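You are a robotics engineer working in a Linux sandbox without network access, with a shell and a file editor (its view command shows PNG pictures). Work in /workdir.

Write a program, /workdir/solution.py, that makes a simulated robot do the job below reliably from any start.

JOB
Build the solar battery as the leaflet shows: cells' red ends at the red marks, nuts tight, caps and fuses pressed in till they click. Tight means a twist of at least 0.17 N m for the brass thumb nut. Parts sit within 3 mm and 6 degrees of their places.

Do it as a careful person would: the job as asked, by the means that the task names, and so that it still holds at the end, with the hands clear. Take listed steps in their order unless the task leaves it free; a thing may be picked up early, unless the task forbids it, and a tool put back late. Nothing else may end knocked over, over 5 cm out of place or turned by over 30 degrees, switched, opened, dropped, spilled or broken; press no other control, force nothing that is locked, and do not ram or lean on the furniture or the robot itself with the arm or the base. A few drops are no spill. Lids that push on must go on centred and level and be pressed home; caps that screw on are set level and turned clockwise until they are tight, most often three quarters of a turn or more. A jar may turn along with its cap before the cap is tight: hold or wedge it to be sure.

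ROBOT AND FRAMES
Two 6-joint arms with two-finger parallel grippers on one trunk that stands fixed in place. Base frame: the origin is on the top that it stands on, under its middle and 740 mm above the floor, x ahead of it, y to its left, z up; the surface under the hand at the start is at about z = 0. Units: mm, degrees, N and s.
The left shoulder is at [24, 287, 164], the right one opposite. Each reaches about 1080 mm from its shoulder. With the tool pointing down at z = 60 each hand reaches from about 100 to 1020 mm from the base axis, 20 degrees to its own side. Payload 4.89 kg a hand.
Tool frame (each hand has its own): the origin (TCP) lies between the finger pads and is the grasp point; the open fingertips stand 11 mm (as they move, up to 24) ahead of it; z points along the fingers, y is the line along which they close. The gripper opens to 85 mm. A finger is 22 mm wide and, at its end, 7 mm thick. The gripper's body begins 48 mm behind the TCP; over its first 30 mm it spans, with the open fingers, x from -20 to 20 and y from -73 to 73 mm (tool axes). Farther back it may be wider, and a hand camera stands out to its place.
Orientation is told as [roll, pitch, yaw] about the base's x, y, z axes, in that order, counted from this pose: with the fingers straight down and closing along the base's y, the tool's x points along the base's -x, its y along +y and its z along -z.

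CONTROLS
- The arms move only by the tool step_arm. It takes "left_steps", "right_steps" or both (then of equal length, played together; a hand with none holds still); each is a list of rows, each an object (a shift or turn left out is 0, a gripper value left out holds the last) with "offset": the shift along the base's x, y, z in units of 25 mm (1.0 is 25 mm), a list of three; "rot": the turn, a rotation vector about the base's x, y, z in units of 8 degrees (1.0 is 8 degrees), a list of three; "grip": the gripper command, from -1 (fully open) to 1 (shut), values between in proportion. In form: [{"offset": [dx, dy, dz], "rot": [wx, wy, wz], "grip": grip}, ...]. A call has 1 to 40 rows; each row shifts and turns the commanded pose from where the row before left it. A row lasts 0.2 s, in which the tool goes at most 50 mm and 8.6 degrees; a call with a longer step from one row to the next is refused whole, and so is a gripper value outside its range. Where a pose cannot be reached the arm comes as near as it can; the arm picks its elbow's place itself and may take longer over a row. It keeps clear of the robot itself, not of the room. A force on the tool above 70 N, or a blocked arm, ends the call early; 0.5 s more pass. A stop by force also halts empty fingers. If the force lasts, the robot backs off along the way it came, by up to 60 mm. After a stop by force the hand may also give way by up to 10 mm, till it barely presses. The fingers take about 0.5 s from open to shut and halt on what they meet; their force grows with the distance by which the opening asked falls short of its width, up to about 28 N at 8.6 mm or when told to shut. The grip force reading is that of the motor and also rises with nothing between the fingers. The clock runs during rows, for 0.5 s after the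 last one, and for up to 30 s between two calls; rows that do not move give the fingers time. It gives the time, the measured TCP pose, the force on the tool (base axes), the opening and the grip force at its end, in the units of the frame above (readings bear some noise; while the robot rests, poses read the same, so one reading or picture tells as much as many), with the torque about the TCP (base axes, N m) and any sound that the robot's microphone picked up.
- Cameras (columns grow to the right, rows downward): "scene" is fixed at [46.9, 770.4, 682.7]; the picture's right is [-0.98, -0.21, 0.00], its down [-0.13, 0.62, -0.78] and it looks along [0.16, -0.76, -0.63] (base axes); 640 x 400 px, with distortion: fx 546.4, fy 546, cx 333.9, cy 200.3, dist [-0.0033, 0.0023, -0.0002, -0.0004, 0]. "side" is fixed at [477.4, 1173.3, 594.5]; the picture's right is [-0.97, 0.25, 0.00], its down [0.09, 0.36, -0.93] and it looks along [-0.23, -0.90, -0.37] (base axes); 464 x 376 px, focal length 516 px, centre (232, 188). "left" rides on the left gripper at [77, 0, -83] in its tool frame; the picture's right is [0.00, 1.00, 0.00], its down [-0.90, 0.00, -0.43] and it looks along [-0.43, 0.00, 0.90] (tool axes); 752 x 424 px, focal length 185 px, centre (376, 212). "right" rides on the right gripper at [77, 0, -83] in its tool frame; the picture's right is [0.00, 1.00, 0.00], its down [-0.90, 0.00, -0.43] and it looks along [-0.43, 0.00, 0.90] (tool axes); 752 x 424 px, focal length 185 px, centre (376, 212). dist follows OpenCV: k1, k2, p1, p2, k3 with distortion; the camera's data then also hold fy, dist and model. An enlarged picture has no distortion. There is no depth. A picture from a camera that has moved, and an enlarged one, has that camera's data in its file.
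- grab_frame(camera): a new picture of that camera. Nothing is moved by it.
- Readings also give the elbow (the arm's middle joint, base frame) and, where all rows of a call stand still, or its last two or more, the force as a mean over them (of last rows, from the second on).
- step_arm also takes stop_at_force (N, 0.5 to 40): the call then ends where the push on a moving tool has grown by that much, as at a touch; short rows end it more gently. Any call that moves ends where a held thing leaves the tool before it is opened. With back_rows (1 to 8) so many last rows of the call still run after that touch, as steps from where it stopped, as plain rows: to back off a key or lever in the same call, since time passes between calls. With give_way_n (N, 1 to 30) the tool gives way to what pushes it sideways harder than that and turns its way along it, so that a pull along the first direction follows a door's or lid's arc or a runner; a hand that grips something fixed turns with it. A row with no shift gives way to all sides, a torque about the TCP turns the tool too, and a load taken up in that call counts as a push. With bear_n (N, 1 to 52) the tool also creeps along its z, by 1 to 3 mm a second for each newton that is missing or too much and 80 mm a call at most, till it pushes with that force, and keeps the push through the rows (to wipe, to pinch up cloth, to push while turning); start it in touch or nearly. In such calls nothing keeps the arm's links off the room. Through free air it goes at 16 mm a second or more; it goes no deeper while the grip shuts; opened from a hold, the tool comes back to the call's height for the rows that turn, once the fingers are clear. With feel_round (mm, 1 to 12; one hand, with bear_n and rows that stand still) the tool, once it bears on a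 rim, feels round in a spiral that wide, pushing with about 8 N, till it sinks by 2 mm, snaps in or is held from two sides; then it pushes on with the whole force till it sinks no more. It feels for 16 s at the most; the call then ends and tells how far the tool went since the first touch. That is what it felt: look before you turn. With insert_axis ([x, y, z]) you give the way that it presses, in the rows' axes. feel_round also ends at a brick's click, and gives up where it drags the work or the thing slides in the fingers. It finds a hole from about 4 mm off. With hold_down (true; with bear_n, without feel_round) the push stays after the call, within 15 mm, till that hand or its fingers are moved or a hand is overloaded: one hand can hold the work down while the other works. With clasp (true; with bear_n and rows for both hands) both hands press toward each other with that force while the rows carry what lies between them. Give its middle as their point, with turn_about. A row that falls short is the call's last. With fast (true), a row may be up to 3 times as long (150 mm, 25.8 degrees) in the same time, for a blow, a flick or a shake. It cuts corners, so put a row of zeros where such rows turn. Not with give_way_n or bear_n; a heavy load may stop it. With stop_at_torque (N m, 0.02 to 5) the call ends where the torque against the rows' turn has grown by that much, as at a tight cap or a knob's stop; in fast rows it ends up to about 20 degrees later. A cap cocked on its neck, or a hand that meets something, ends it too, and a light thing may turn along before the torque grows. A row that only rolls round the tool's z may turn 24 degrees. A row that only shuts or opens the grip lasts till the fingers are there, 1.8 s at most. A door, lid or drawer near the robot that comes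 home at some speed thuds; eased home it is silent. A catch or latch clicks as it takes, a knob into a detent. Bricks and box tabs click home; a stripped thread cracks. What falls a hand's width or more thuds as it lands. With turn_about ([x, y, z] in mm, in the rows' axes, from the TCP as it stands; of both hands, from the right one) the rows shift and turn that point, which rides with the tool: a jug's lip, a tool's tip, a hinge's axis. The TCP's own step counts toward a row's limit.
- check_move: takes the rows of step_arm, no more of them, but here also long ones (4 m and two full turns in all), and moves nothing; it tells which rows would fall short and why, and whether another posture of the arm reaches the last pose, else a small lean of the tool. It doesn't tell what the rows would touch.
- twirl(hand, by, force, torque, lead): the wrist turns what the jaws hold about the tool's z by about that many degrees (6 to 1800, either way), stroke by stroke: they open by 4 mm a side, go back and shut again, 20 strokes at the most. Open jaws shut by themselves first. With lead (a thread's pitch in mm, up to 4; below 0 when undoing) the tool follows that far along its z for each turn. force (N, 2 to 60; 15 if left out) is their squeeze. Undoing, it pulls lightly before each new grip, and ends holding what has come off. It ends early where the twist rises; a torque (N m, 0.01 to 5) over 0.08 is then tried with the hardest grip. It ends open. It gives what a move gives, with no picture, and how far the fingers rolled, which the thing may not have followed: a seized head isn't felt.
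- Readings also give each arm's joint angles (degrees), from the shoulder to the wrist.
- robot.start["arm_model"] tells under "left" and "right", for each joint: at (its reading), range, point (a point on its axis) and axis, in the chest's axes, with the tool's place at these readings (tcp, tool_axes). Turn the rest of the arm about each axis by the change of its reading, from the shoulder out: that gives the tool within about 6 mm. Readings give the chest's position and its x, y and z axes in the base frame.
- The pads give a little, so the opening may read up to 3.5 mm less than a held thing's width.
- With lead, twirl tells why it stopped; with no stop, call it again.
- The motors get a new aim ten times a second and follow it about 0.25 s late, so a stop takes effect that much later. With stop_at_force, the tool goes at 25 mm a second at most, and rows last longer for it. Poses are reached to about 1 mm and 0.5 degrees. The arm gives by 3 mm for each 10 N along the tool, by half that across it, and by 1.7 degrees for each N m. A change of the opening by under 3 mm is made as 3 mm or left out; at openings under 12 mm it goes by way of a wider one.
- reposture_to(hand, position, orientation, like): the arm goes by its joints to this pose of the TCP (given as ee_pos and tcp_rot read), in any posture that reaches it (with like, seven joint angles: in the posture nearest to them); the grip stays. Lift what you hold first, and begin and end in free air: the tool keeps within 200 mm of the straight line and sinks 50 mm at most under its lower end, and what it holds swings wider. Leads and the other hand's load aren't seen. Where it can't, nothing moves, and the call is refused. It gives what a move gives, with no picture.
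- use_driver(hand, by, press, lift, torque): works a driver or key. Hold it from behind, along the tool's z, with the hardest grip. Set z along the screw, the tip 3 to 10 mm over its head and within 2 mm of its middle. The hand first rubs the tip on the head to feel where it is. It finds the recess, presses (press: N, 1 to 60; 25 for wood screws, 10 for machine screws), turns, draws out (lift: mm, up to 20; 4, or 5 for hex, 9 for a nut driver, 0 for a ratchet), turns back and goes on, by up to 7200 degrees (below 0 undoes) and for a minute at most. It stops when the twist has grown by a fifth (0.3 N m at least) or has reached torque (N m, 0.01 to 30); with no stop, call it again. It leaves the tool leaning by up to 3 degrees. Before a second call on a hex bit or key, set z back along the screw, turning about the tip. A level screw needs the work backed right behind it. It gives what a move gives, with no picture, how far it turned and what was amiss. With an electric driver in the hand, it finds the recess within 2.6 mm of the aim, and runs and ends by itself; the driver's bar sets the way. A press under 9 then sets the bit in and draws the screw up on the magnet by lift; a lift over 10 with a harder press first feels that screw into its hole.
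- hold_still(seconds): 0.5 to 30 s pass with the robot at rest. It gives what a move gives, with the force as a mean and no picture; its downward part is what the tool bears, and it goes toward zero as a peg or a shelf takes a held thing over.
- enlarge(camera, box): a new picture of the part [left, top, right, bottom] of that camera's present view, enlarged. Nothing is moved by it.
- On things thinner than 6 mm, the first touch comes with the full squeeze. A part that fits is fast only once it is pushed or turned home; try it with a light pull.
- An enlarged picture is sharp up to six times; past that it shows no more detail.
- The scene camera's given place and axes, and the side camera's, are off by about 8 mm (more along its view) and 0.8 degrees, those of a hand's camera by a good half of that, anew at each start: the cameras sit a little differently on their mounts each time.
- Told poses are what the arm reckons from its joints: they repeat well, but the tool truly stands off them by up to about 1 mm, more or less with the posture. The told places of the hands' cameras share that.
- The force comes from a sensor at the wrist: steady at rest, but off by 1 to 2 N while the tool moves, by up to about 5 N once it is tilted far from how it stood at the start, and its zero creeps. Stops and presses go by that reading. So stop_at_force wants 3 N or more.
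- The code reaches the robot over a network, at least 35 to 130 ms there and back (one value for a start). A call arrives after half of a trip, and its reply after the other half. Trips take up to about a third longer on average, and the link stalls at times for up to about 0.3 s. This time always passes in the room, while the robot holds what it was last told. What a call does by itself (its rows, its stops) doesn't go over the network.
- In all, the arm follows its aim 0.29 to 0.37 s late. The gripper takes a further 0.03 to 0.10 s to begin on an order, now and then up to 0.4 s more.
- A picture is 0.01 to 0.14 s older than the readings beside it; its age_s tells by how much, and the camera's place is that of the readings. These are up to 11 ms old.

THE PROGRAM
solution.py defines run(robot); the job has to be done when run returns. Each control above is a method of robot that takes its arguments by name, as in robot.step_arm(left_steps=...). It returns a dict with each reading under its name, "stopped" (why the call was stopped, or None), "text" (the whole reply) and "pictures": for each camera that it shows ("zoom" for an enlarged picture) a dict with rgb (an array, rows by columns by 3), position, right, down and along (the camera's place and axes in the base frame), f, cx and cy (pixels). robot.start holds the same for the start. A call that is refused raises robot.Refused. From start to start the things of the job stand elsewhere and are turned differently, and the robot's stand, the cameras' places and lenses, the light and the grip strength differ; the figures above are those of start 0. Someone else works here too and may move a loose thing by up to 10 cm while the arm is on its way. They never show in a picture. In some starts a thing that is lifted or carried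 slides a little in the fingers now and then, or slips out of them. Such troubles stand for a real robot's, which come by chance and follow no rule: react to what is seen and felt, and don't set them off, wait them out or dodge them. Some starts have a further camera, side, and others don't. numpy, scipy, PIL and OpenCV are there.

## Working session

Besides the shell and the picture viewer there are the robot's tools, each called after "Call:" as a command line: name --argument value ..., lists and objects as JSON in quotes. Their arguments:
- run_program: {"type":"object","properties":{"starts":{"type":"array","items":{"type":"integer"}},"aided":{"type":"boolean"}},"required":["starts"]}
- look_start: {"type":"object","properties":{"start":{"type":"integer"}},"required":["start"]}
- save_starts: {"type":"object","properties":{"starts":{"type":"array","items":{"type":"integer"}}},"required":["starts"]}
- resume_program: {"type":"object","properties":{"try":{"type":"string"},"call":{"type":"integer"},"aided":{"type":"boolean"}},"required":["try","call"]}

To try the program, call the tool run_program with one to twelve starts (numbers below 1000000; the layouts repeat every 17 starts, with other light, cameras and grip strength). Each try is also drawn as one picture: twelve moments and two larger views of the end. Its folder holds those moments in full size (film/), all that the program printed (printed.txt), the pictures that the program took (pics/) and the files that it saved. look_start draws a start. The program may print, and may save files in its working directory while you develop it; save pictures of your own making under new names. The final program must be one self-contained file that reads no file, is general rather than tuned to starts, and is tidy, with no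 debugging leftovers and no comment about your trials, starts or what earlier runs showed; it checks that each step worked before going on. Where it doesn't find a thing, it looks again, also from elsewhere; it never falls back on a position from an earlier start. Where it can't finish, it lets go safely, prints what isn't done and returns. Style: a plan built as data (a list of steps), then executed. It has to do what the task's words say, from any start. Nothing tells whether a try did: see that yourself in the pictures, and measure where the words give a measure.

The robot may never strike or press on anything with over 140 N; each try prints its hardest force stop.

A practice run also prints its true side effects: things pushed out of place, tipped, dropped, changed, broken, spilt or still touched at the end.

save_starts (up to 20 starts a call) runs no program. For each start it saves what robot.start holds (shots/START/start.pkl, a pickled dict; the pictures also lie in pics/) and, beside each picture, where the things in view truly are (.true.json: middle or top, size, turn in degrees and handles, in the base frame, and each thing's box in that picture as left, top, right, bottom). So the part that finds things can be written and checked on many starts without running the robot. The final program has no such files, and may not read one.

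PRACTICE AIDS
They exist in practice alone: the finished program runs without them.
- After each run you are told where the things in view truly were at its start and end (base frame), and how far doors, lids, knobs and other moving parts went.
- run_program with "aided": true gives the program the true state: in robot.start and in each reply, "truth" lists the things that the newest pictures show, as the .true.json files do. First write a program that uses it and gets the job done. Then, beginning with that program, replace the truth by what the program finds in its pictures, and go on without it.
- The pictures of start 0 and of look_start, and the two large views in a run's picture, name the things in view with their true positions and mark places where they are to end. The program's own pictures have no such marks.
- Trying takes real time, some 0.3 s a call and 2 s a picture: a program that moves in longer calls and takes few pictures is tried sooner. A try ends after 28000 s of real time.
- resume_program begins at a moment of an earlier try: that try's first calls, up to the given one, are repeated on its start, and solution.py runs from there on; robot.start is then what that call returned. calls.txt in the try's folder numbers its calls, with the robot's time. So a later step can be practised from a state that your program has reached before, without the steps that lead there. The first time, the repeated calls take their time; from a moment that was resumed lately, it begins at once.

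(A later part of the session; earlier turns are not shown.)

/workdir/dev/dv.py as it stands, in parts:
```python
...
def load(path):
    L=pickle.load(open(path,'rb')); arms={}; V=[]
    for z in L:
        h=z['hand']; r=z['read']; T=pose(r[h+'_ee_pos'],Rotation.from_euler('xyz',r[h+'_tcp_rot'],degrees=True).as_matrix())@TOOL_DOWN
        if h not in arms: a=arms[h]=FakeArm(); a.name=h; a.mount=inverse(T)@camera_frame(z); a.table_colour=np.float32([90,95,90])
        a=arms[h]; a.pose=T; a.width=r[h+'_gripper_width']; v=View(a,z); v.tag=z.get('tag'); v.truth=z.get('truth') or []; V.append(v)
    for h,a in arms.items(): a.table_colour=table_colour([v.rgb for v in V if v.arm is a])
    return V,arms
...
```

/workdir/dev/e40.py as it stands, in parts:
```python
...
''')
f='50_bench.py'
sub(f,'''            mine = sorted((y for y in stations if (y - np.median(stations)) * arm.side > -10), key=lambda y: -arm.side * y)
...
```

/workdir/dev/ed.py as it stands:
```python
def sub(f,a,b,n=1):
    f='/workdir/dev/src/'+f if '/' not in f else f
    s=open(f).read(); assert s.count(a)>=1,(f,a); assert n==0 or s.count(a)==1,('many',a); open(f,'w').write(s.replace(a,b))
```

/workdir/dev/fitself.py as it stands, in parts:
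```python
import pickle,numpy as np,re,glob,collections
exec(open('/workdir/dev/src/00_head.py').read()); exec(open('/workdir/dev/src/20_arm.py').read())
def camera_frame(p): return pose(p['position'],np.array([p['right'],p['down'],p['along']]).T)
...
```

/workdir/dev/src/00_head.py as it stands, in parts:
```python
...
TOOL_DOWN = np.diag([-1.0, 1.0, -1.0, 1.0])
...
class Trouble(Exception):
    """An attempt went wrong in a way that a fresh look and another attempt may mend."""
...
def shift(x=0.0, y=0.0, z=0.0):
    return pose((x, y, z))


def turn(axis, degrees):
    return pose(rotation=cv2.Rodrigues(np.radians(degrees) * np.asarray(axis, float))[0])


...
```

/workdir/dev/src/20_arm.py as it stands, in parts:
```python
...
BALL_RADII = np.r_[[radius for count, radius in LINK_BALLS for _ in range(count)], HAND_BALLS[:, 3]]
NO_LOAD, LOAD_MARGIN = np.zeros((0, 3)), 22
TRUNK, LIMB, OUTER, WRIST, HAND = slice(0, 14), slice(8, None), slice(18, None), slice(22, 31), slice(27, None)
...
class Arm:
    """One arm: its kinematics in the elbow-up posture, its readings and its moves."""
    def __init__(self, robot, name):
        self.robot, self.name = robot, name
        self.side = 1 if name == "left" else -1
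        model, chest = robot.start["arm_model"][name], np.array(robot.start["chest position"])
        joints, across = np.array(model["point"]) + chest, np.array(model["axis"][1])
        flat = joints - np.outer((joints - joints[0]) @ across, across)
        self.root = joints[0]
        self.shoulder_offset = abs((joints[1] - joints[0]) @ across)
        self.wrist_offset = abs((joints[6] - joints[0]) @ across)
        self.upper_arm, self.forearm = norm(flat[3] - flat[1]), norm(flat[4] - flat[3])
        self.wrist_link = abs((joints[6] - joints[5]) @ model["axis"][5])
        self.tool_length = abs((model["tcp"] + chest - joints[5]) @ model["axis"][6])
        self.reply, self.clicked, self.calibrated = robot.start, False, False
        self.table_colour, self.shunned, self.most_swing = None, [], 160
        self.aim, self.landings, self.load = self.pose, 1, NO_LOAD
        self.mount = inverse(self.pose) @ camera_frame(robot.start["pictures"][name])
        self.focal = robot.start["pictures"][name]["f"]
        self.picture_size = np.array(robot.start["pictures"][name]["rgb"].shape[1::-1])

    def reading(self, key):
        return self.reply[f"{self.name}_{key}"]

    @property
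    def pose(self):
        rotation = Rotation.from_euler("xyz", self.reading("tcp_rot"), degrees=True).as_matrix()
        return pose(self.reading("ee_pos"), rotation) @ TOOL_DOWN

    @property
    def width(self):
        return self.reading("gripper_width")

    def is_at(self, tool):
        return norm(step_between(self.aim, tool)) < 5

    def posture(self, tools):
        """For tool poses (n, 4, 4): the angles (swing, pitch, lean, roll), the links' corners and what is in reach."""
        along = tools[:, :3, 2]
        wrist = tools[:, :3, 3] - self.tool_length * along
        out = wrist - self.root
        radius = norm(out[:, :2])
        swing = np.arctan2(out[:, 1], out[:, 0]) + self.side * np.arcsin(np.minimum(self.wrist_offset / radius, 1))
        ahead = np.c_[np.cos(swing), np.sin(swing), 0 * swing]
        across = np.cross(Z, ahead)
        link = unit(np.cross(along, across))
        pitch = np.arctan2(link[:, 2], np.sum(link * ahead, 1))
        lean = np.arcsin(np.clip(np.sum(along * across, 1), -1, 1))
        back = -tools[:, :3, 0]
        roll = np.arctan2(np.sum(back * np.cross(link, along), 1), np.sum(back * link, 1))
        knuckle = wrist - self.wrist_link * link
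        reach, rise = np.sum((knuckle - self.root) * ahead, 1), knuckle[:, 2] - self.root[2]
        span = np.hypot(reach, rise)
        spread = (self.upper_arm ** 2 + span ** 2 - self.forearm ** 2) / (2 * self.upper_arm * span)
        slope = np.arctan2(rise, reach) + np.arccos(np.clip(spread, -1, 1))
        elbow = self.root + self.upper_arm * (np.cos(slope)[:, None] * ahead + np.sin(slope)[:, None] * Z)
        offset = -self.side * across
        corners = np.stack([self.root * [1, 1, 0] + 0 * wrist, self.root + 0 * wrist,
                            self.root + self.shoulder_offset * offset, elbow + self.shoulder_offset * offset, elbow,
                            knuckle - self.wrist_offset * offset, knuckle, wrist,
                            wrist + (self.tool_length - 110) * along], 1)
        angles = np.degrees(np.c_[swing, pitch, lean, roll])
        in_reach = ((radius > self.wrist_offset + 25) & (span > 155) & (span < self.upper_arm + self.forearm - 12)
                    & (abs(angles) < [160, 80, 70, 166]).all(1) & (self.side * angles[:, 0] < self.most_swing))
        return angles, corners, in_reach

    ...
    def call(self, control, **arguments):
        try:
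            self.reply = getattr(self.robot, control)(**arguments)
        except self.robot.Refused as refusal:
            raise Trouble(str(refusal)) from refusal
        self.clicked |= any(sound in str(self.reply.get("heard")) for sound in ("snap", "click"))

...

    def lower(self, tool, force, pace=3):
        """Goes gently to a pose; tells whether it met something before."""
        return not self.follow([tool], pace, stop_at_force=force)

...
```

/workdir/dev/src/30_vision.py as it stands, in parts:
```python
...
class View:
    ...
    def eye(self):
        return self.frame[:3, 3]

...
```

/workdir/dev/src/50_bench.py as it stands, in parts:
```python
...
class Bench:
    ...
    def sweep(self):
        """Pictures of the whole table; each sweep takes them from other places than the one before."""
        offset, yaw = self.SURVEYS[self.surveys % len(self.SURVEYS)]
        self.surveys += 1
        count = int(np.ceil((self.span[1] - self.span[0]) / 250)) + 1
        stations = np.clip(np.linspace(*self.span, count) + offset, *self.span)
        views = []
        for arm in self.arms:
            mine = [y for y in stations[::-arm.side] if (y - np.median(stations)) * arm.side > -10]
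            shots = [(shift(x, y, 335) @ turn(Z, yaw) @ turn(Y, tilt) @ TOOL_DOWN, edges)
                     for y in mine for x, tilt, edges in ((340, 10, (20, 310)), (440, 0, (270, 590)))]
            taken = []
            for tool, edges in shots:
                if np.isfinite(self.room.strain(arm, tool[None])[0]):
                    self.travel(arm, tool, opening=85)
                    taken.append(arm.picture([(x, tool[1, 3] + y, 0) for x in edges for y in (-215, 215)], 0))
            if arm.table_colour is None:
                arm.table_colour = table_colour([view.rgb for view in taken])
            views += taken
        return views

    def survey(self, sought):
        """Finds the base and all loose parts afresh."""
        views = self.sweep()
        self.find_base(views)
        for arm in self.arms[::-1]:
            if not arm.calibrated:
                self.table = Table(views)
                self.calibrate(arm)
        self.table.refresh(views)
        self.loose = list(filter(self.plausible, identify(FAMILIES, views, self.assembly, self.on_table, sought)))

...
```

View /workdir/view/m.png

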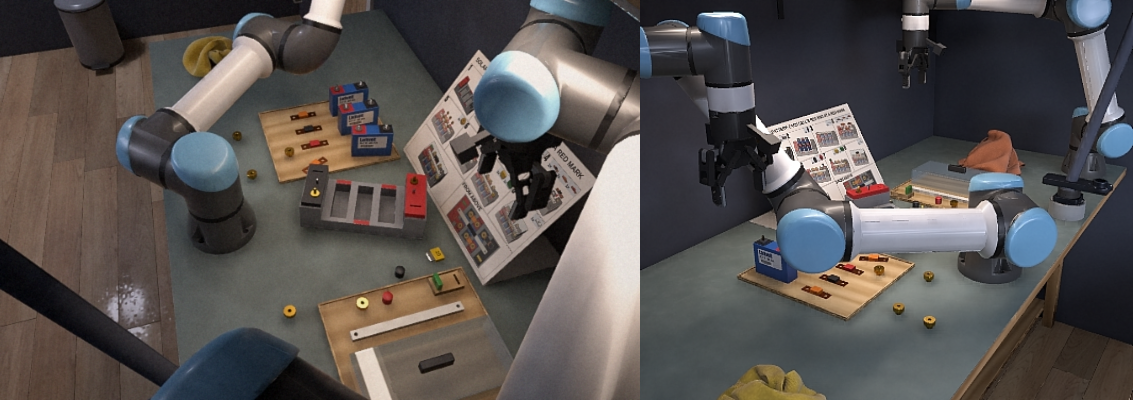

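```bash
cd /workdir/dev; cat > e41.py <<'E'
from ed import sub
f='20_arm.py'
sub(f,'''    def posture(self, tools):
''','''    @property
    def elbow_up(self):
        """Whether the arm has the posture that all its moves are planned for."""
        joints, swing = self.reading("joint angles"), self.posture(self.pose[None])[0][0, 0]
        return abs(joints[0] + swing) < 20 and joints[5] > 0

    def tool_at(self, joints):
        """The tool's pose at these joint angles."""
        tool = np.eye(4)
        for (point, axis, first), angle in zip(self.joints, joints):
            tool = tool @ shift(*point) @ turn(axis, angle - first) @ shift(*-point)
        return tool @ self.first_pose

    def posture(self, tools):
''')
sub(f,'''        self.root = joints[0]
''','''        self.root, self.joints = joints[0], list(zip(joints, model["axis"], model["at"]))
''')
sub(f,'''        self.aim, self.landings, self.load = self.pose, 1, NO_LOAD
''','''        self.first_pose, self.aim, self.landings, self.load = self.pose, self.pose, 1, NO_LOAD
''')
sub(f,'''    def lower(self, tool, force, pace=3):
''','''    def unfold(self):
        """Brings the arm from any other posture into the elbow-up one, by short moves of its joints."""
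        outward = -45 * self.side
        for joints in np.linspace(self.reading("joint angles"), (outward, -15, 0, 110, 95, 90, outward), 7)[1:]:
            tool = self.tool_at(joints)
            angles = Rotation.from_matrix((tool @ TOOL_DOWN)[:3, :3]).as_euler("xyz", degrees=True)
            self.call("reposture_to", hand=self.name, position=list(tool[:3, 3]), orientation=list(angles),
                      like=list(joints))
            self.aim, self.landings = self.pose, 1
            if self.reply["stopped"]:
                raise Trouble(self.reply["stopped"])

    def lower(self, tool, force, pace=3):
''')
f='50_bench.py'
sub(f,'''        views = self.sweep()
''','''        for arm in self.arms:
            if not arm.elbow_up:
                arm.unfold()
        views = self.sweep()
''')
E
PYTHONPATH=. python3 e41.py; sed -n 1,62p trace.py | cut -c1-220; cat > t81.py <<'E'
from dv import *
class Rb: pass
for d in sorted(glob.glob('/workdir/shots/*/start.pkl')):
    r=Rb(); r.start=pickle.load(open(d,'rb'))
    for h in('left','right'):
        a=Arm(r,h); j=a.reading('joint angles'); sw=a.posture(a.pose[None])[0][0,0]
        if not a.elbow_up or abs(j[0]+sw)>1: 
            print(d,h,j,sw)
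            for q in np.linspace(j,(-45,-15,0,110,95,90,-45),13): print(np.round(a.tool_at(q)[:3,3]),np.round(a.tool_at(q)[:3,2],2))
E
python3 t81.py
```

```text
# ================================================================ dev tracer (not part of the final program)
import pickle, time, traceback, os
_T = {'views': [], 'events': [], 'calls': 0, 't0': time.time(), 'job': None}
_log = open('trace.txt', 'w')
def P(*a, out=False):
    line = ' '.join(np.array2string(np.round(x, 1), separator=',', suppress_small=True).replace(' ', '') if isinstance(x, np.ndarray) else f'{x:.2f}' if isinstance(x, (float, np.floating)) else str(x) for x in a)
    _log.write(f"[c{_T['calls']} v{len(_T['views'])}] {line}\n"); _log.flush()
    if out: print(f"[c{_T['calls']}] " + line)
def D(t): return f"{t.part.name}({t.centre[0]:.1f},{t.centre[1]:.1f},{t.centre[2]:.1f} t{t.tilt:.0f} y{np.degrees(np.arctan2(t.pose[1,0],t.pose[0,0])):.0f} q{t.support:.2f})"
def _world():
    j = _T['job']
    return dict(base=j.base and j.base.pose, mounted=[(s.label, t.part.name, t.pose) for s, t in j.mounted.items()], loose=[(t.part.name, t.pose, t.support) for t in j.loose],
                mounts={a.name: a.mount for a in j.arms}, colours={a.name: a.table_colour for a in j.arms}, shunned={a.name: list(a.shunned) for a in j.arms},
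                fixtures=[(t.part.name, [(s.colour, s.centre, s.half) for s in t.part.solids], t.pose) for t in j.table.fixtures] if j.table else [], sides=j.room.sides, span=j.span,
                calls=_T['calls'], nviews=len(_T['views']))
def _dump(): pickle.dump({k: _T[k] for k in ('views', 'events')}, open('trace.pkl', 'wb'))
def _wrap(cls, name, after=None, before=None):
    f = getattr(cls, name)
    def g(self, *a, **k):
        if before: before(self, *a, **k)
        t = time.process_time()
        try: r = f(self, *a, **k)
        except Trouble as e:
            P('  !', name, e); raise
        except Exception:
            if name == 'attempt': P('EXC', traceback.format_exc()[-1200:], out=True)
            raise
        finally:
            if cls is not Arm: _T['events'].append((name, _world()))
        if after: after(self, r, time.process_time() - t, *a, **k)
        return r
    setattr(cls, name, g)
_view_init = View.__init__
def _vi(self, arm, picture):
    _view_init(self, arm, picture); _T['calls'] += 1
    _T['views'].append(dict(call=_T['calls'], hand=arm.name, tool=self.tool, width=arm.width, f=picture['f'], cx=picture['cx'], cy=picture['cy'], world=_world(), by=traceback.extract_stack()[-3].name,
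                            told=inverse(arm.pose) @ camera_frame(picture)))
View.__init__ = _vi
def _called(arm, r, t, control, **k):
    _T['calls'] += 1; r = arm.reply; n = arm.name
    extra = [l.replace('the force on the tool changed by as much as was asked', 'FORCE')[:170] for l in r['text'].split('\n') if not l.startswith(('left_', 'right_', 'chest', 'clock', 'left joints', 'right joints'))]
    opts = {a: b for a, b in k.items() if not a.endswith('steps') and a not in ('insert_axis', 'hand')}
    P('    ', n[0], control[:5], len(k.get(n + '_steps', [])), opts or '', np.array(r[n + '_ee_pos']), np.array(r[n + '_tcp_rot']), 'F', np.array(r[n + '_ft_force']), 'w', r[n + '_gripper_width'], *extra)
_wrap(Arm, 'call', _called)
_wrap(Arm, 'reaches', lambda a, r, t, tools: (_T.update(calls=_T['calls'] + 1), r or P('  refused', a.name, tools[-1][:3, 3], a.robot.check_move(**{a.name + '_steps': a.rows(tools, 4000, 360)})['text'][:200], _T.update(c
_wrap(Job, 'survey', lambda j, r, t, *a: P('survey', f'cpu{t:.0f}', D(j.base), 'back', j.table.back, len(j.table.fixtures), '\n   ' + '\n   '.join(D(x) for x in j.loose)))
_wrap(Job, 'calibrate', lambda j, r, t, a: P('calibrate', a.name, a.calibrated, step_between([v for v in _T['views'] if v['hand'] == a.name][0]['told'], a.mount) * 1, D(j.base)))
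_wrap(Job, 'attempt', lambda j, r, t, s: (P('attempt done', r, f'cpu{t:.0f}'), _dump()), lambda j, s: (P('==', s.label), _dump()))
_wrap(Job, 'inspect', lambda j, r, t, th, *a: P('  inspect', D(th), '->', D(r), f'cpu{t:.1f}'))
_wrap(Job, 'choose', lambda j, r, t, s, th: P('  choose None') if r is None else P('  choose', r.arm.name, 'cost', r.cost, 'staged' * r.staged, 'lean', float(leans(th.pose @ r.grip)), float(leans(r.target @ r.grip)), 'op
_wrap(Job, 'pick', lambda j, r, t, th, c: P('  picked', D(th), 'w', c.arm.width))
def _pre_line(j, s, th, c): _T['grip'], _T['base'] = c.grip, j.base.pose
_wrap(Job, 'line_up', lambda j, r, t, s, th, c: P('  line_up base', step_between(_T['base'], j.base.pose), j.base.support, 'inhand', step_between(inverse(_T['grip']), inverse(c.grip)), th.support, 'tool', r[:3, 3]), _pre
_wrap(Job, 'check', lambda j, r, t, s, th, a=None: P('  check', r, th.support, 'base', step_between(_T['base'], j.base.pose), j.base.support), lambda j, *a: _T.update(base=j.base.pose))
_wrap(Job, 'drag', lambda j, r, t, th: P('  drag', r, D(th), f'cpu{t:.1f}'))
_wrap(Job, 'seek', lambda j, r, t, s, th: P('  seek done', len(j.loose)), lambda j, s, th: P('  seek', D(th)))
_rng = None
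_carry_to, _move = Job.carry_to, Arm.follow
def _ct(j, target):
    global _rng
/workdir/shots/0/start.pkl right [-12.1, -3.6, 0.0, 91.3, 87.8, 90.1, -12.1] -12.036598029633067
[ 543. -387.  362.] [ 0. -0. -1.]
[ 538. -408.  357.] [ 0. -0. -1.]
[ 531. -429.  352.] [ 0. -0. -1.]
[ 523. -449.  347.] [ 0. -0. -1.]
[ 515. -468.  342.] [ 0. -0. -1.]
[ 506. -487.  337.] [ 0. -0. -1.]
[ 496. -505.  332.] [ 0. -0. -1.]
[ 485. -522.  327.] [ 0. -0. -1.]
[ 474. -538.  321.] [ 0. -0. -1.]
[ 462. -553.  316.] [ 0.  0. -1.]
[ 450. -568.  310.] [ 0.  0. -1.]
[ 437. -581.  304.] [ 0.  0. -1.]
[ 424. -594.  298.] [ 0.  0. -1.]
/workdir/shots/1/start.pkl right [34.3, 13.7, 0.0, 79.6, 93.3, 90.0, 34.3] 34.26311084442567
[474.  24. 312.] [ 0. -0. -1.]
[507. -34. 315.] [ 0. -0. -1.]
[532. -95. 317.] [ 0. -0. -1.]
[ 549. -155.  319.] [ 0. -0. -1.]
[ 559. -216.  319.] [ 0. -0. -1.]
[ 561. -275.  319.] [ 0. -0. -1.]
[ 557. -332.  319.] [ 0. -0. -1.]
[ 546. -386.  317.] [ 0. -0. -1.]
[ 530. -436.  315.] [ 0. -0. -1.]
[ 509. -483.  312.] [ 0.  0. -1.]
[ 484. -525.  308.] [ 0.  0. -1.]
[ 455. -562.  304.] [ 0.  0. -1.]
[ 424. -594.  298.] [ 0.  0. -1.]
/workdir/shots/10/start.pkl right [-15.7, 0.5, 0.0, 89.4, 89.8, 89.8, -15.6] -15.795471310525711
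[ 573. -424.  347.] [-0.  0. -1.]
[ 563. -443.  344.] [-0.  0. -1.]
[ 553. -461.  341.] [-0.  0. -1.]
[ 542. -479.  338.] [ 0.  0. -1.]
[ 530. -495.  334.] [ 0.  0. -1.]
[ 518. -511.  331.] [ 0.  0. -1.]
[ 506. -525.  327.] [ 0.  0. -1.]
[ 493. -539.  322.] [ 0.  0. -1.]
[ 479. -552.  318.] [ 0.  0. -1.]
[ 466. -564.  313.] [ 0.  0. -1.]
[ 452. -575.  309.] [ 0.  0. -1.]
[ 438. -585.  303.] [ 0.  0. -1.]
[ 424. -594.  298.] [ 0.  0. -1.]
/workdir/shots/1004/start.pkl right [40.2, 6.7, 0.0, 80.3, 87.1, 90.0, 40.2] 40.19498733460053
[387.  32. 365.] [ 0.  0. -1.]
[429. -19. 362.] [ 0.  0. -1.]
[464. -74. 358.] [ 0.  0. -1.]
[ 491. -131.  354.] [ 0.  0. -1.]
[ 510. -189.  349.] [ 0.  0. -1.]
[ 522. -247.  344.] [ 0. -0. -1.]
[ 526. -305.  339.] [ 0. -0. -1.]
[ 524. -362.  333.] [ 0. -0. -1.]
[ 514. -416.  327.] [ 0. -0. -1.]
[ 499. -466.  321.] [ 0. -0. -1.]
[ 478. -513.  314.] [ 0. -0. -1.]
[ 453. -556.  306.] [-0. -0. -1.]
[ 424. -594.  298.] [-0. -0. -1.]
/workdir/shots/1010/start.pkl right [41.0, 8.0, 0.0, 86.9, 94.7, 90.0, 41.0] 41.05308697803156
[386.  41. 309.] [-0. -0. -1.]
[430. -11. 311.] [-0. -0. -1.]
[465. -66. 312.] [-0. -0. -1.]
[ 493. -124.  313.] [-0. -0. -1.]
[ 513. -184.  313.] [-0. -0. -1.]
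[ 524. -243.  313.] [-0.  0. -1.]
[ 529. -302.  312.] [-0.  0. -1.]
[ 526. -359.  311.] [-0.  0. -1.]
[ 516. -414.  309.] [-0.  0. -1.]
[ 500. -465.  307.] [-0.  0. -1.]
[ 479. -513.  305.] [-0.  0. -1.]
[ 454. -556.  302.] [-0.  0. -1.]
[ 424. -594.  298.] [-0.  0. -1.]
/workdir/shots/1021/start.pkl right [41.8, 8.7, 0.0, 79.4, 88.1, 90.0, 41.8] 41.77766278706047
[385.  50. 355.] [-0. -0. -1.]
[430.  -2. 353.] [-0. -0. -1.]
[467. -59. 351.] [-0. -0. -1.]
[ 496. -118.  348.] [-0. -0. -1.]
[ 516. -179.  344.] [-0. -0. -1.]
[ 528. -239.  340.] [-0. -0. -1.]
[ 532. -299.  336.] [-0. -0. -1.]
[ 529. -357.  331.] [-0. -0. -1.]
[ 519. -413.  325.] [-0. -0. -1.]
[ 503. -465.  319.] [-0. -0. -1.]
[ 481. -513.  313.] [-0. -0. -1.]
[ 455. -556.  306.] [-0. -0. -1.]
[ 424. -594.  298.] [-0. -0. -1.]
/workdir/shots/1027/start.pkl right [40.9, 7.7, 0.0, 85.5, 93.2, 90.0, 40.9] 40.89799154545381
[387.  40. 321.] [ 0.  0. -1.]
[430. -12. 322.] [ 0.  0. -1.]
[465. -68. 322.] [ 0.  0. -1.]
[ 493. -125.  322.] [ 0.  0. -1.]
[ 512. -185.  321.] [ 0.  0. -1.]
[ 524. -244.  320.] [ 0.  0. -1.]
[ 528. -303.  318.] [ 0.  0. -1.]
[ 526. -360.  316.] [ 0.  0. -1.]
[ 516. -414.  313.] [ 0.  0. -1.]
[ 500. -466.  310.] [ 0.  0. -1.]
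[ 479. -513.  307.] [ 0.  0. -1.]
[ 453. -556.  303.] [ 0.  0. -1.]
[ 424. -594.  298.] [ 0.  0. -1.]
/workdir/shots/1038/start.pkl right [33.0, 12.3, 0.0, 80.5, 92.7, 90.0, 33.0] 33.00598912055642
[475.   9. 318.] [-0. -0. -1.]
[506. -48. 320.] [-0. -0. -1.]
[ 530. -106.  321.] [-0.  0. -1.]
[ 546. -165.  322.] [-0.  0. -1.]
[ 555. -224.  322.] [-0.  0. -1.]
[ 557. -282.  321.] [-0.  0. -1.]
[ 552. -337.  320.] [-0.  0. -1.]
[ 542. -389.  318.] [-0.  0. -1.]
[ 527. -439.  316.] [-0.  0. -1.]
[ 506. -484.  312.] [-0.  0. -1.]
[ 482. -525.  308.] [-0.  0. -1.]
[ 454. -562.  304.] [-0.  0. -1.]
[ 424. -594.  298.] [-0.  0. -1.]
/workdir/shots/1044/start.pkl right [34.6, 14.2, 0.0, 79.8, 93.9, 90.0, 34.6] 34.58693849773985
[474.  28. 307.] [-0. -0. -1.]
[507. -31. 310.] [-0. -0. -1.]
[533. -92. 313.] [-0. -0. -1.]
[ 550. -153.  315.] [-0.  0. -1.]
[ 560. -214.  316.] [-0.  0. -1.]
[ 562. -273.  317.] [-0.  0. -1.]
[ 558. -331.  316.] [-0.  0. -1.]
[ 547. -385.  315.] [-0.  0. -1.]
[ 531. -436.  313.] [-0.  0. -1.]
[ 510. -483.  311.] [-0.  0. -1.]
[ 484. -525.  307.] [-0.  0. -1.]
[ 455. -562.  303.] [-0.  0. -1.]
[ 424. -594.  298.] [-0.  0. -1.]
/workdir/shots/1055/start.pkl right [40.2, 6.6, 0.0, 81.9, 88.5, 90.0, 40.2] 40.16821209895884
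[386.  31. 354.] [ 0. -0. -1.]
[429. -20. 352.] [ 0. -0. -1.]
[463. -74. 349.] [ 0. -0. -1.]
[ 490. -131.  346.] [ 0. -0. -1.]
[ 510. -189.  342.] [ 0. -0. -1.]
[ 521. -248.  338.] [ 0. -0. -1.]
[ 526. -305.  334.] [ 0. -0. -1.]
[ 523. -362.  329.] [ 0. -0. -1.]
[ 514. -416.  324.] [ 0. -0. -1.]
[ 499. -466.  318.] [ 0. -0. -1.]
[ 478. -513.  312.] [ 0. -0. -1.]
[ 453. -556.  305.] [ 0. -0. -1.]
[ 424. -594.  298.] [ 0. -0. -1.]
/workdir/shots/1061/start.pkl right [39.8, 6.2, 0.0, 81.5, 87.7, 90.0, 39.7] 39.7719438476161
[387.  27. 360.] [-0. -0. -1.]
[429. -24. 357.] [-0. -0. -1.]
[463. -78. 354.] [-0. -0. -1.]
[ 490. -134.  350.] [ 0. -0. -1.]
[ 509. -192.  346.] [ 0. -0. -1.]
[ 521. -250.  341.] [ 0. -0. -1.]
[ 525. -307.  336.] [-0.  0. -1.]
[ 522. -363.  331.] [-0.  0. -1.]
[ 513. -416.  325.] [-0.  0. -1.]
[ 498. -467.  319.] [-0.  0. -1.]
[ 478. -514.  313.] [-0.  0. -1.]
[ 453. -556.  306.] [-0.  0. -1.]
[ 424. -594.  298.] [-0.  0. -1.]
/workdir/shots/1072/start.pkl right [39.7, 6.1, 0.0, 82.7, 88.8, 90.0, 39.6] 39.67280241830449
[388.  26. 353.] [ 0.  0. -1.]
[429. -24. 350.] [ 0.  0. -1.]
[463. -78. 348.] [ 0.  0. -1.]
[ 490. -135.  344.] [ 0.  0. -1.]
[ 509. -192.  341.] [ 0.  0. -1.]
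[ 520. -250.  337.] [ 0.  0. -1.]
[ 524. -307.  333.] [ 0.  0. -1.]
[ 522. -363.  328.] [ 0.  0. -1.]
[ 513. -416.  323.] [ 0.  0. -1.]
[ 498. -467.  317.] [ 0.  0. -1.]
[ 478. -513.  311.] [ 0.  0. -1.]
[ 453. -556.  305.] [ 0.  0. -1.]
[ 424. -594.  298.] [ 0.  0. -1.]
/workdir/shots/1078/start.pkl right [41.4, 8.1, 0.0, 81.5, 89.5, 90.0, 41.4] 41.355661279091514
[385.  45. 345.] [-0. -0. -1.]
[429.  -7. 344.] [-0. -0. -1.]
[465. -63. 342.] [-0. -0. -1.]
[ 494. -122.  340.] [-0. -0. -1.]
[ 514. -181.  337.] [-0. -0. -1.]
[ 526. -241.  334.] [-0. -0. -1.]
[ 530. -301.  330.] [-0. -0. -1.]
[ 527. -358.  326.] [-0. -0. -1.]
[ 517. -413.  322.] [-0. -0. -1.]
[ 502. -465.  317.] [-0. -0. -1.]
[ 480. -513.  311.] [-0. -0. -1.]
[ 454. -556.  305.] [-0. -0. -1.]
[ 424. -594.  298.] [-0. -0. -1.]
/workdir/shots/1089/start.pkl right [32.7, 12.5, 0.0, 86.3, 98.9, 90.1, 32.7] 32.738499673255575
[476.   6. 277.] [ 0.  0. -1.]
[506. -51. 283.] [ 0. -0. -1.]
[ 530. -109.  287.] [ 0. -0. -1.]
[ 545. -168.  292.] [ 0. -0. -1.]
[ 554. -226.  295.] [ 0. -0. -1.]
[ 556. -283.  298.] [ 0. -0. -1.]
[ 552. -338.  300.] [ 0. -0. -1.]
[ 541. -391.  301.] [ 0. -0. -1.]
[ 526. -440.  302.] [ 0. -0. -1.]
[ 506. -485.  302.] [ 0. -0. -1.]
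[ 481. -526.  302.] [ 0.  0. -1.]
[ 454. -562.  300.] [ 0.  0. -1.]
[ 424. -594.  298.] [ 0.  0. -1.]
/workdir/shots/1095/start.pkl right [33.8, 13.3, 0.0, 80.0, 93.3, 90.0, 33.8] 33.80962625993536
[475.  19. 313.] [-0.  0. -1.]
[507. -39. 316.] [-0.  0. -1.]
[531. -99. 318.] [-0.  0. -1.]
[ 548. -159.  319.] [-0.  0. -1.]
[ 557. -219.  320.] [-0.  0. -1.]
[ 560. -278.  320.] [-0.  0. -1.]
[ 555. -334.  319.] [-0.  0. -1.]
[ 545. -388.  317.] [-0.  0. -1.]
[ 529. -438.  315.] [-0.  0. -1.]
[ 508. -484.  312.] [-0.  0. -1.]
[ 483. -525.  308.] [-0.  0. -1.]
[ 454. -562.  304.] [-0.  0. -1.]
[ 424. -594.  298.] [-0.  0. -1.]
/workdir/shots/11/start.pkl right [-15.1, -15.5, 0.0, 104.0, 88.4, 90.3, -15.2] -14.962916763201552
[ 460. -390.  342.] [-0. -0. -1.]
[ 461. -407.  338.] [-0. -0. -1.]
[ 462. -425.  334.] [-0. -0. -1.]
[ 461. -442.  331.] [-0. -0. -1.]
[ 460. -460.  327.] [-0. -0. -1.]
[ 458. -477.  324.] [-0. -0. -1.]
[ 456. -494.  320.] [-0. -0. -1.]
[ 452. -512.  316.] [-0. -0. -1.]
[ 448. -529.  313.] [-0. -0. -1.]
[ 443. -545.  309.] [-0. -0. -1.]
[ 438. -562.  306.] [-0.  0. -1.]
[ 431. -578.  302.] [ 0.  0. -1.]
[ 424. -594.  298.] [ 0.  0. -1.]
/workdir/shots/1106/start.pkl right [42.3, 9.4, 0.0, 84.3, 93.7, 90.0, 42.3] 42.281656362898985
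[384.  57. 316.] [-0.  0. -1.]
[430.   3. 317.] [-0.  0. -1.]
[467. -54. 318.] [-0.  0. -1.]
[ 496. -114.  319.] [-0.  0. -1.]
[ 516. -175.  319.] [-0.  0. -1.]
[ 529. -237.  318.] [-0.  0. -1.]
[ 533. -297.  317.] [-0.  0. -1.]
[ 530. -356.  315.] [-0.  0. -1.]
[ 520. -412.  313.] [-0.  0. -1.]
[ 503. -464.  310.] [-0.  0. -1.]
[ 481. -512.  307.] [-0.  0. -1.]
[ 454. -556.  303.] [-0.  0. -1.]
[ 424. -594.  298.] [-0.  0. -1.]
/workdir/shots/1123/start.pkl right [42.6, 9.7, 0.0, 78.5, 88.1, 90.0, 42.6] 42.56801504896234
[384.  59. 353.] [-0. -0. -1.]
[430.   6. 352.] [-0. -0. -1.]
[467. -52. 350.] [-0. -0. -1.]
[ 497. -112.  347.] [-0. -0. -1.]
[ 518. -173.  344.] [-0. -0. -1.]
[ 530. -235.  340.] [-0. -0. -1.]
[ 534. -296.  336.] [-0. -0. -1.]
[ 531. -355.  331.] [-0. -0. -1.]
[ 521. -411.  325.] [-0. -0. -1.]
[ 504. -464.  320.] [-0. -0. -1.]
[ 482. -513.  313.] [-0. -0. -1.]
[ 455. -556.  306.] [-0. -0. -1.]
[ 424. -595.  299.] [-0. -0. -1.]
/workdir/shots/1140/start.pkl right [40.3, 6.8, 0.0, 83.8, 90.7, 90.0, 40.3] 40.33875815567927
[387.  33. 340.] [ 0.  0. -1.]
[430. -18. 339.] [ 0.  0. -1.]
[464. -73. 337.] [ 0.  0. -1.]
[ 491. -130.  335.] [ 0. -0. -1.]
[ 511. -188.  333.] [ 0. -0. -1.]
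[ 522. -247.  330.] [ 0. -0. -1.]
[ 527. -305.  327.] [ 0. -0. -1.]
[ 524. -361.  323.] [ 0. -0. -1.]
[ 515. -415.  319.] [ 0. -0. -1.]
[ 499. -466.  314.] [ 0. -0. -1.]
[ 479. -513.  309.] [ 0. -0. -1.]
[ 453. -556.  304.] [ 0. -0. -1.]
[ 424. -594.  298.] [ 0. -0. -1.]
/workdir/shots/1157/start.pkl right [36.4, 16.5, 0.0, 78.6, 95.0, 90.0, 36.3] 36.46107292188377
[472.  50. 294.] [-0. -0. -1.]
[509. -11. 300.] [-0. -0. -1.]
[536. -74. 304.] [-0. -0. -1.]
[ 555. -138.  307.] [-0. -0. -1.]
[ 566. -202.  310.] [-0. -0. -1.]
[ 569. -264.  311.] [-0. -0. -1.]
[ 565. -324.  312.] [ 0. -0. -1.]
[ 553. -380.  312.] [ 0. -0. -1.]
[ 536. -433.  311.] [ 0. -0. -1.]
[ 514. -481.  309.] [ 0. -0. -1.]
[ 487. -524.  306.] [ 0. -0. -1.]
[ 457. -562.  303.] [ 0. -0. -1.]
[ 424. -594.  298.] [ 0. -0. -1.]
/workdir/shots/1174/start.pkl right [36.3, 16.2, 0.0, 78.6, 94.8, 90.0, 36.3] 36.24603007451626
[472.  49. 297.] [ 0.  0. -1.]
[508. -12. 302.] [ 0.  0. -1.]
[536. -75. 306.] [ 0.  0. -1.]
[ 555. -139.  309.] [ 0.  0. -1.]
[ 565. -202.  312.] [ 0.  0. -1.]
[ 568. -264.  313.] [ 0.  0. -1.]
[ 564. -324.  313.] [ 0.  0. -1.]
[ 553. -380.  313.] [ 0.  0. -1.]
[ 536. -433.  312.] [ 0.  0. -1.]
[ 513. -481.  310.] [ 0.  0. -1.]
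[ 487. -524.  307.] [ 0.  0. -1.]
[ 457. -562.  303.] [ 0. -0. -1.]
[ 424. -594.  298.] [ 0. -0. -1.]
/workdir/shots/1191/start.pkl right [37.4, 3.3, 0.0, 84.0, 87.3, 90.0, 37.4] 37.400029777420265
[389.  -0. 365.] [-0.  0. -1.]
[427. -48. 361.] [-0.  0. -1.]
[459. -99. 357.] [-0.  0. -1.]
[ 483. -152.  352.] [-0.  0. -1.]
[ 501. -207.  347.] [-0.  0. -1.]
[ 512. -262.  342.] [-0.  0. -1.]
[ 517. -316.  337.] [-0.  0. -1.]
[ 515. -369.  331.] [-0.  0. -1.]
[ 507. -421.  325.] [-0.  0. -1.]
[ 493. -469.  319.] [-0.  0. -1.]
[ 474. -515.  312.] [-0.  0. -1.]
[ 451. -557.  306.] [-0.  0. -1.]
[ 424. -594.  298.] [-0.  0. -1.]
/workdir/shots/12/start.pkl right [-3.9, -5.8, 0.0, 94.0, 88.2, 90.0, -3.9] -3.8777675930888296
[ 517. -317.  357.] [ 0.  0. -1.]
[ 517. -343.  353.] [ 0.  0. -1.]
[ 515. -370.  348.] [ 0.  0. -1.]
[ 512. -396.  344.] [ 0.  0. -1.]
[ 507. -421.  339.] [ 0.  0. -1.]
[ 501. -446.  334.] [ 0.  0. -1.]
[ 494. -470.  329.] [ 0.  0. -1.]
[ 485. -493.  324.] [ 0.  0. -1.]
[ 475. -515.  319.] [ 0.  0. -1.]
[ 464. -536.  314.] [ 0.  0. -1.]
[ 451. -557.  309.] [ 0.  0. -1.]
[ 438. -576.  304.] [ 0.  0. -1.]
[ 424. -594.  298.] [ 0.  0. -1.]
/workdir/shots/1208/start.pkl right [34.3, 14.4, 0.0, 84.9, 99.3, 90.0, 34.2] 34.30034820324506
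[474.  25. 270.] [-0. -0. -1.]
[507. -34. 277.] [-0. -0. -1.]
[532. -94. 283.] [-0. -0. -1.]
[ 549. -155.  288.] [-0. -0. -1.]
[ 559. -216.  292.] [-0. -0. -1.]
[ 561. -275.  295.] [-0. -0. -1.]
[ 557. -332.  298.] [-0. -0. -1.]
[ 546. -386.  300.] [-0. -0. -1.]
[ 530. -437.  301.] [-0. -0. -1.]
[ 509. -483.  302.] [-0. -0. -1.]
[ 484. -525.  301.] [-0. -0. -1.]
[ 455. -562.  300.] [-0. -0. -1.]
[ 424. -594.  298.] [-0. -0. -1.]
/workdir/shots/13/start.pkl right [-10.9, 9.4, 0.0, 87.5, 96.9, 89.9, -10.8] -10.971304683258218
[ 634. -393.  294.] [ 0.  0. -1.]
[ 620. -418.  297.] [ 0.  0. -1.]
[ 605. -442.  300.] [ 0.  0. -1.]
[ 589. -464.  302.] [ 0.  0. -1.]
[ 573. -485.  304.] [ 0.  0. -1.]
[ 555. -504.  305.] [ 0.  0. -1.]
[ 537. -521.  306.] [ 0.  0. -1.]
[ 519. -537.  306.] [ 0.  0. -1.]
[ 500. -551.  305.] [ 0.  0. -1.]
[ 481. -564.  304.] [ 0.  0. -1.]
[ 462. -576.  303.] [ 0.  0. -1.]
[ 443. -586.  301.] [ 0.  0. -1.]
[ 424. -594.  298.] [ 0.  0. -1.]
/workdir/shots/14/start.pkl right [22.7, 14.2, 0.0, 78.9, 93.1, 90.0, 22.7] 22.76006071472962
[558. -66. 313.] [ 0. -0. -1.]
[ 573. -122.  316.] [ 0. -0. -1.]
[ 582. -178.  318.] [ 0. -0. -1.]
[ 586. -232.  319.] [ 0. -0. -1.]
[ 584. -285.  320.] [ 0. -0. -1.]
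[ 577. -335.  320.] [ 0. -0. -1.]
[ 565. -383.  319.] [ 0. -0. -1.]
[ 548. -427.  318.] [ 0. -0. -1.]
[ 529. -469.  315.] [ 0. -0. -1.]
[ 506. -506.  312.] [ 0. -0. -1.]
[ 480. -539.  308.] [ 0. -0. -1.]
[ 453. -569.  304.] [ 0. -0. -1.]
[ 424. -594.  298.] [ 0. -0. -1.]
/workdir/shots/15/start.pkl right [-13.9, -11.0, 0.0, 105.2, 94.2, 90.1, -13.9] -13.840249999815109
[ 490. -389.  310.] [-0. -0. -1.]
[ 489. -407.  309.] [-0. -0. -1.]
[ 487. -426.  308.] [-0. -0. -1.]
[ 484. -444.  307.] [-0. -0. -1.]
[ 480. -462.  306.] [-0. -0. -1.]
[ 475. -480.  305.] [-0. -0. -1.]
[ 470. -498.  304.] [-0. -0. -1.]
[ 464. -515.  303.] [-0. -0. -1.]
[ 457. -531.  302.] [-0.  0. -1.]
[ 450. -548.  301.] [-0.  0. -1.]
[ 442. -564.  300.] [ 0.  0. -1.]
[ 433. -579.  299.] [ 0.  0. -1.]
[ 424. -594.  298.] [ 0.  0. -1.]
/workdir/shots/16/start.pkl right [-0.9, 6.5, 0.0, 87.2, 93.7, 90.0, -1.0] -0.9134932473400001
[ 601. -294.  319.] [ 0. -0. -1.]
[ 595. -328.  319.] [ 0. -0. -1.]
[ 587. -361.  320.] [ 0. -0. -1.]
[ 576. -392.  319.] [ 0. -0. -1.]
[ 564. -422.  319.] [ 0. -0. -1.]
[ 550. -449.  317.] [ 0. -0. -1.]
[ 535. -476.  316.] [ 0. -0. -1.]
[ 519. -500.  314.] [ 0. -0. -1.]
[ 501. -523.  312.] [ 0. -0. -1.]
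[ 483. -543.  309.] [ 0. -0. -1.]
[ 464. -562.  306.] [ 0. -0. -1.]
[ 444. -579.  302.] [ 0. -0. -1.]
[ 424. -594.  298.] [ 0. -0. -1.]
/workdir/shots/18/start.pkl right [43.9, 11.3, 0.0, 75.0, 86.3, 89.9, 44.0] 43.921932278324235
[381.  75. 364.] [-0.  0. -1.]
[429.  20. 362.] [-0.  0. -1.]
[469. -39. 359.] [-0.  0. -1.]
[ 500. -101.  356.] [ 0.  0. -1.]
[ 522. -164.  352.] [ 0.  0. -1.]
[ 535. -228.  348.] [ 0.  0. -1.]
[ 539. -290.  342.] [ 0.  0. -1.]
[ 536. -351.  337.] [ 0.  0. -1.]
[ 525. -409.  330.] [ 0.  0. -1.]
[ 508. -462.  323.] [ 0.  0. -1.]
[ 484. -512.  315.] [ 0.  0. -1.]
[ 456. -556.  307.] [ 0.  0. -1.]
[ 424. -594.  298.] [ 0.  0. -1.]
/workdir/shots/188/start.pkl left [135.6, -85.6, 0.0, 52.4, -33.1, 90.0, 135.6] 72.39998312172156
[351. 892. 283.] [-0. -0. -1.]
[182. 891. 360.] [-0. -0. -1.]
[ 35. 830. 424.] [ 0. -0. -1.]
[-72. 722. 473.] [ 0. -0. -1.]
[-123.  590.  508.] [ 0. -0. -1.]
[-115.  456.  526.] [ 0. -0. -1.]
[-53. 344. 530.] [ 0. -0. -1.]
[ 47. 273. 519.] [ 0. -0. -1.]
[165. 253. 494.] [ 0.  0. -1.]
[279. 285. 458.] [ 0.  0. -1.]
[369. 364. 412.] [ 0.  0. -1.]
[420. 473. 358.] [ 0.  0. -1.]
[424. 594. 298.] [ 0.  0. -1.]
/workdir/shots/188/start.pkl right [39.4, 20.0, 0.0, 65.9, 85.9, 90.0, 39.5] 39.442673808672104
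[467.  88. 349.] [-0. -0. -1.]
[509.  23. 351.] [-0. -0. -1.]
[541. -44. 352.] [-0. -0. -1.]
[ 564. -112.  351.] [-0. -0. -1.]
[ 577. -180.  350.] [-0. -0. -1.]
[ 581. -247.  347.] [-0. -0. -1.]
[ 577. -311.  344.] [-0. -0. -1.]
[ 565. -371.  339.] [-0. -0. -1.]
[ 546. -427.  333.] [-0. -0. -1.]
[ 522. -478.  326.] [-0. -0. -1.]
[ 492. -523.  318.] [-0. -0. -1.]
[ 459. -561.  309.] [-0. -0. -1.]
[ 424. -594.  298.] [-0. -0. -1.]
/workdir/shots/2/start.pkl right [-8.5, 1.4, 0.0, 95.4, 96.9, 90.0, -8.5] -8.481062125792981
[ 574. -361.  301.] [ 0. -0. -1.]
[ 567. -387.  302.] [ 0. -0. -1.]
[ 558. -411.  303.] [ 0. -0. -1.]
[ 548. -435.  303.] [ 0. -0. -1.]
[ 537. -457.  304.] [ 0. -0. -1.]
[ 526. -478.  304.] [ 0. -0. -1.]
[ 513. -498.  304.] [ 0. -0. -1.]
[ 499. -517.  303.] [ 0. -0. -1.]
[ 485. -535.  303.] [ 0. -0. -1.]
[ 471. -552.  302.] [ 0. -0. -1.]
[ 455. -567.  301.] [ 0. -0. -1.]
[ 440. -581.  300.] [ 0. -0. -1.]
[ 424. -594.  298.] [ 0. -0. -1.]
/workdir/shots/22/start.pkl right [13.5, 3.9, 0.0, 83.1, 87.0, 90.0, 13.5] 13.467989680076066
[ 535. -168.  367.] [-0. -0. -1.]
[ 543. -211.  363.] [-0. -0. -1.]
[ 548. -254.  358.] [-0. -0. -1.]
[ 548. -296.  354.] [-0. -0. -1.]
[ 546. -336.  349.] [-0. -0. -1.]
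[ 540. -376.  344.] [-0. -0. -1.]
[ 530. -413.  338.] [-0. -0. -1.]
[ 518. -449.  332.] [-0. -0. -1.]
[ 504. -483.  326.] [-0. -0. -1.]
[ 486. -515.  320.] [-0. -0. -1.]
[ 467. -544.  313.] [-0. -0. -1.]
[ 446. -570.  306.] [-0. -0. -1.]
[ 424. -594.  298.] [-0. -0. -1.]
/workdir/shots/3/start.pkl right [-3.8, -6.4, 0.0, 100.0, 93.6, 90.0, -3.8] -3.780602971559589
[ 512. -316.  320.] [-0.  0. -1.]
[ 512. -342.  319.] [-0. -0. -1.]
[ 511. -368.  317.] [-0. -0. -1.]
[ 508. -394.  315.] [-0. -0. -1.]
[ 504. -420.  314.] [-0. -0. -1.]
[ 498. -444.  312.] [-0. -0. -1.]
[ 491. -468.  310.] [-0. -0. -1.]
[ 483. -491.  309.] [-0. -0. -1.]
[ 473. -514.  307.] [-0. -0. -1.]
[ 462. -535.  305.] [-0. -0. -1.]
[ 451. -556.  303.] [-0. -0. -1.]
[ 438. -576.  301.] [-0. -0. -1.]
[ 424. -594.  299.] [-0. -0. -1.]
/workdir/shots/35/start.pkl right [39.0, 19.5, 0.0, 66.1, 85.6, 90.0, 39.0] 38.96958294766714
[467.  82. 353.] [ 0.  0. -1.]
[509.  18. 354.] [ 0.  0. -1.]
[540. -48. 354.] [ 0.  0. -1.]
[ 562. -116.  353.] [ 0.  0. -1.]
[ 575. -183.  351.] [ 0.  0. -1.]
[ 579. -249.  349.] [ 0.  0. -1.]
[ 575. -313.  345.] [ 0.  0. -1.]
[ 563. -373.  340.] [ 0.  0. -1.]
[ 545. -428.  333.] [ 0.  0. -1.]
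[ 520. -478.  326.] [ 0.  0. -1.]
[ 492. -523.  318.] [ 0.  0. -1.]
[ 459. -562.  309.] [ 0.  0. -1.]
[ 424. -594.  298.] [ 0.  0. -1.]
/workdir/shots/4/start.pkl right [-2.5, -5.0, 0.0, 96.4, 91.3, 90.0, -2.6] -2.483079137510864
[ 520. -306.  336.] [-0. -0. -1.]
[ 520. -334.  333.] [-0. -0. -1.]
[ 518. -361.  330.] [-0. -0. -1.]
[ 515. -388.  328.] [-0. -0. -1.]
[ 510. -415.  325.] [-0. -0. -1.]
[ 504. -440.  322.] [-0. -0. -1.]
[ 496. -465.  319.] [-0. -0. -1.]
[ 487. -489.  316.] [-0. -0. -1.]
[ 477. -512.  312.] [ 0. -0. -1.]
[ 465. -534.  309.] [ 0. -0. -1.]
[ 452. -555.  306.] [ 0. -0. -1.]
[ 439. -575.  302.] [ 0. -0. -1.]
[ 424. -594.  298.] [ 0. -0. -1.]
/workdir/shots/5/start.pkl right [18.2, 9.2, 0.0, 87.5, 96.7, 89.9, 18.0] 18.172130476535557
[ 548. -118.  296.] [-0.  0. -1.]
[ 559. -167.  299.] [-0.  0. -1.]
[ 565. -216.  301.] [-0.  0. -1.]
[ 567. -264.  304.] [-0.  0. -1.]
[ 564. -311.  305.] [-0.  0. -1.]
[ 558. -355.  306.] [-0.  0. -1.]
[ 547. -398.  307.] [-0.  0. -1.]
[ 533. -438.  306.] [-0.  0. -1.]
[ 516. -475.  306.] [-0.  0. -1.]
[ 496. -510.  305.] [-0.  0. -1.]
[ 474. -541.  303.] [-0.  0. -1.]
[ 449. -569.  301.] [-0.  0. -1.]
[ 424. -594.  298.] [-0. -0. -1.]
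/workdir/shots/52/start.pkl right [38.1, 4.3, 0.0, 81.5, 85.9, 90.1, 38.2] 38.155463369730526
[389.   8. 375.] [ 0. -0. -1.]
[429. -41. 370.] [ 0. -0. -1.]
[461. -93. 365.] [ 0. -0. -1.]
[ 486. -147.  360.] [ 0. -0. -1.]
[ 505. -202.  355.] [ 0. -0. -1.]
[ 516. -258.  349.] [ 0. -0. -1.]
[ 520. -314.  343.] [ 0. -0. -1.]
[ 518. -368.  336.] [ 0. -0. -1.]
[ 509. -420.  329.] [ 0. -0. -1.]
[ 495. -469.  322.] [ 0. -0. -1.]
[ 476. -515.  314.] [-0. -0. -1.]
[ 452. -557.  307.] [-0. -0. -1.]
[ 424. -594.  298.] [-0. -0. -1.]
/workdir/shots/6/start.pkl right [-9.8, -2.4, 0.0, 88.2, 85.9, 90.2, -9.9] -9.773864467845957
[ 549. -369.  375.] [ 0. -0. -1.]
[ 544. -393.  370.] [ 0. -0. -1.]
[ 538. -415.  364.] [ 0. -0. -1.]
[ 530. -437.  358.] [ 0. -0. -1.]
[ 522. -458.  352.] [ 0. -0. -1.]
[ 512. -479.  346.] [ 0. -0. -1.]
[ 502. -498.  339.] [ 0. -0. -1.]
[ 490. -517.  333.] [ 0. -0. -1.]
[ 478. -534.  326.] [ 0. -0. -1.]
[ 465. -551.  319.] [ 0. -0. -1.]
[ 452. -566.  312.] [ 0. -0. -1.]
[ 438. -581.  305.] [ 0. -0. -1.]
[ 424. -594.  298.] [ 0. -0. -1.]
/workdir/shots/7/start.pkl right [34.3, 13.7, 0.0, 77.8, 91.6, 90.0, 34.3] 34.30320288129252
[474.  25. 325.] [ 0.  0. -1.]
[507. -34. 327.] [ 0.  0. -1.]
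[532. -94. 328.] [ 0.  0. -1.]
[ 550. -155.  328.] [ 0.  0. -1.]
[ 559. -216.  328.] [ 0. -0. -1.]
[ 562. -275.  327.] [ 0. -0. -1.]
[ 557. -332.  325.] [ 0. -0. -1.]
[ 547. -386.  322.] [ 0. -0. -1.]
[ 530. -437.  319.] [ 0. -0. -1.]
[ 509. -483.  315.] [ 0. -0. -1.]
[ 484. -525.  310.] [-0. -0. -1.]
[ 455. -562.  305.] [-0. -0. -1.]
[ 424. -594.  298.] [-0. -0. -1.]
/workdir/shots/8/start.pkl right [-9.8, 3.7, 0.0, 97.5, 101.4, 90.2, -9.8] -9.71277157985748
[ 588. -376.  270.] [ 0. -0. -1.]
[ 579. -401.  274.] [ 0. -0. -1.]
[ 569. -424.  278.] [ 0. -0. -1.]
[ 557. -447.  281.] [ 0. -0. -1.]
[ 545. -468.  285.] [ 0. -0. -1.]
[ 532. -488.  287.] [ 0. -0. -1.]
[ 518. -507.  290.] [ 0. -0. -1.]
[ 503. -525.  292.] [ 0. -0. -1.]
[ 488. -541.  294.] [-0. -0. -1.]
[ 473. -556.  295.] [-0. -0. -1.]
[ 457. -570.  297.] [-0. -0. -1.]
[ 440. -583.  298.] [-0. -0. -1.]
[ 424. -594.  298.] [-0. -0. -1.]
/workdir/shots/9/start.pkl right [-5.0, -1.6, 0.0, 95.9, 94.2, 90.0, -5.1] -5.000335315536844
[ 549. -328.  317.] [-0.  0. -1.]
[ 545. -355.  317.] [-0.  0. -1.]
[ 540. -382.  316.] [-0.  0. -1.]
[ 533. -408.  315.] [-0.  0. -1.]
[ 525. -433.  314.] [-0.  0. -1.]
[ 516. -457.  312.] [-0.  0. -1.]
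[ 506. -480.  311.] [-0.  0. -1.]
[ 494. -502.  309.] [-0.  0. -1.]
[ 482. -522.  307.] [-0.  0. -1.]
[ 468. -542.  305.] [-0.  0. -1.]
[ 454. -561.  303.] [ 0.  0. -1.]
[ 439. -578.  301.] [ 0.  0. -1.]
[ 424. -594.  299.] [ 0.  0. -1.]
```

```bash
cd /workdir/dev; cat > e42.py <<'E'
from ed import sub
f='20_arm.py'
sub(f,'abs(joints[0] + swing) < 20','abs(joints[0] + self.side * swing) < 20')
sub(f,'''        outward = -45 * self.side
        for joints in np.linspace(self.reading("joint angles"), (outward, -15, 0, 110, 95, 90, outward), 7)[1:]:
''','''        for joints in np.linspace(self.reading("joint angles"), ELBOW_UP, 7)[1:]:
''')
sub(f,'''NO_LOAD, LOAD_MARGIN =''','''ELBOW_UP = (-45, -15, 0, 110, 95, 90, -45)
NO_LOAD, LOAD_MARGIN =''')
E
PYTHONPATH=. python3 e42.py; sed -i 's/abs(j\[0\]+sw)>1/abs(j[0]+a.side*sw)>1/; /for q in/d' t81.py; python3 t81.py | head; ./mk.sh '[0,1]'
```

```text
/workdir/shots/188/start.pkl left [135.6, -85.6, 0.0, 52.4, -33.1, 90.0, 135.6] 72.39998312172156
```

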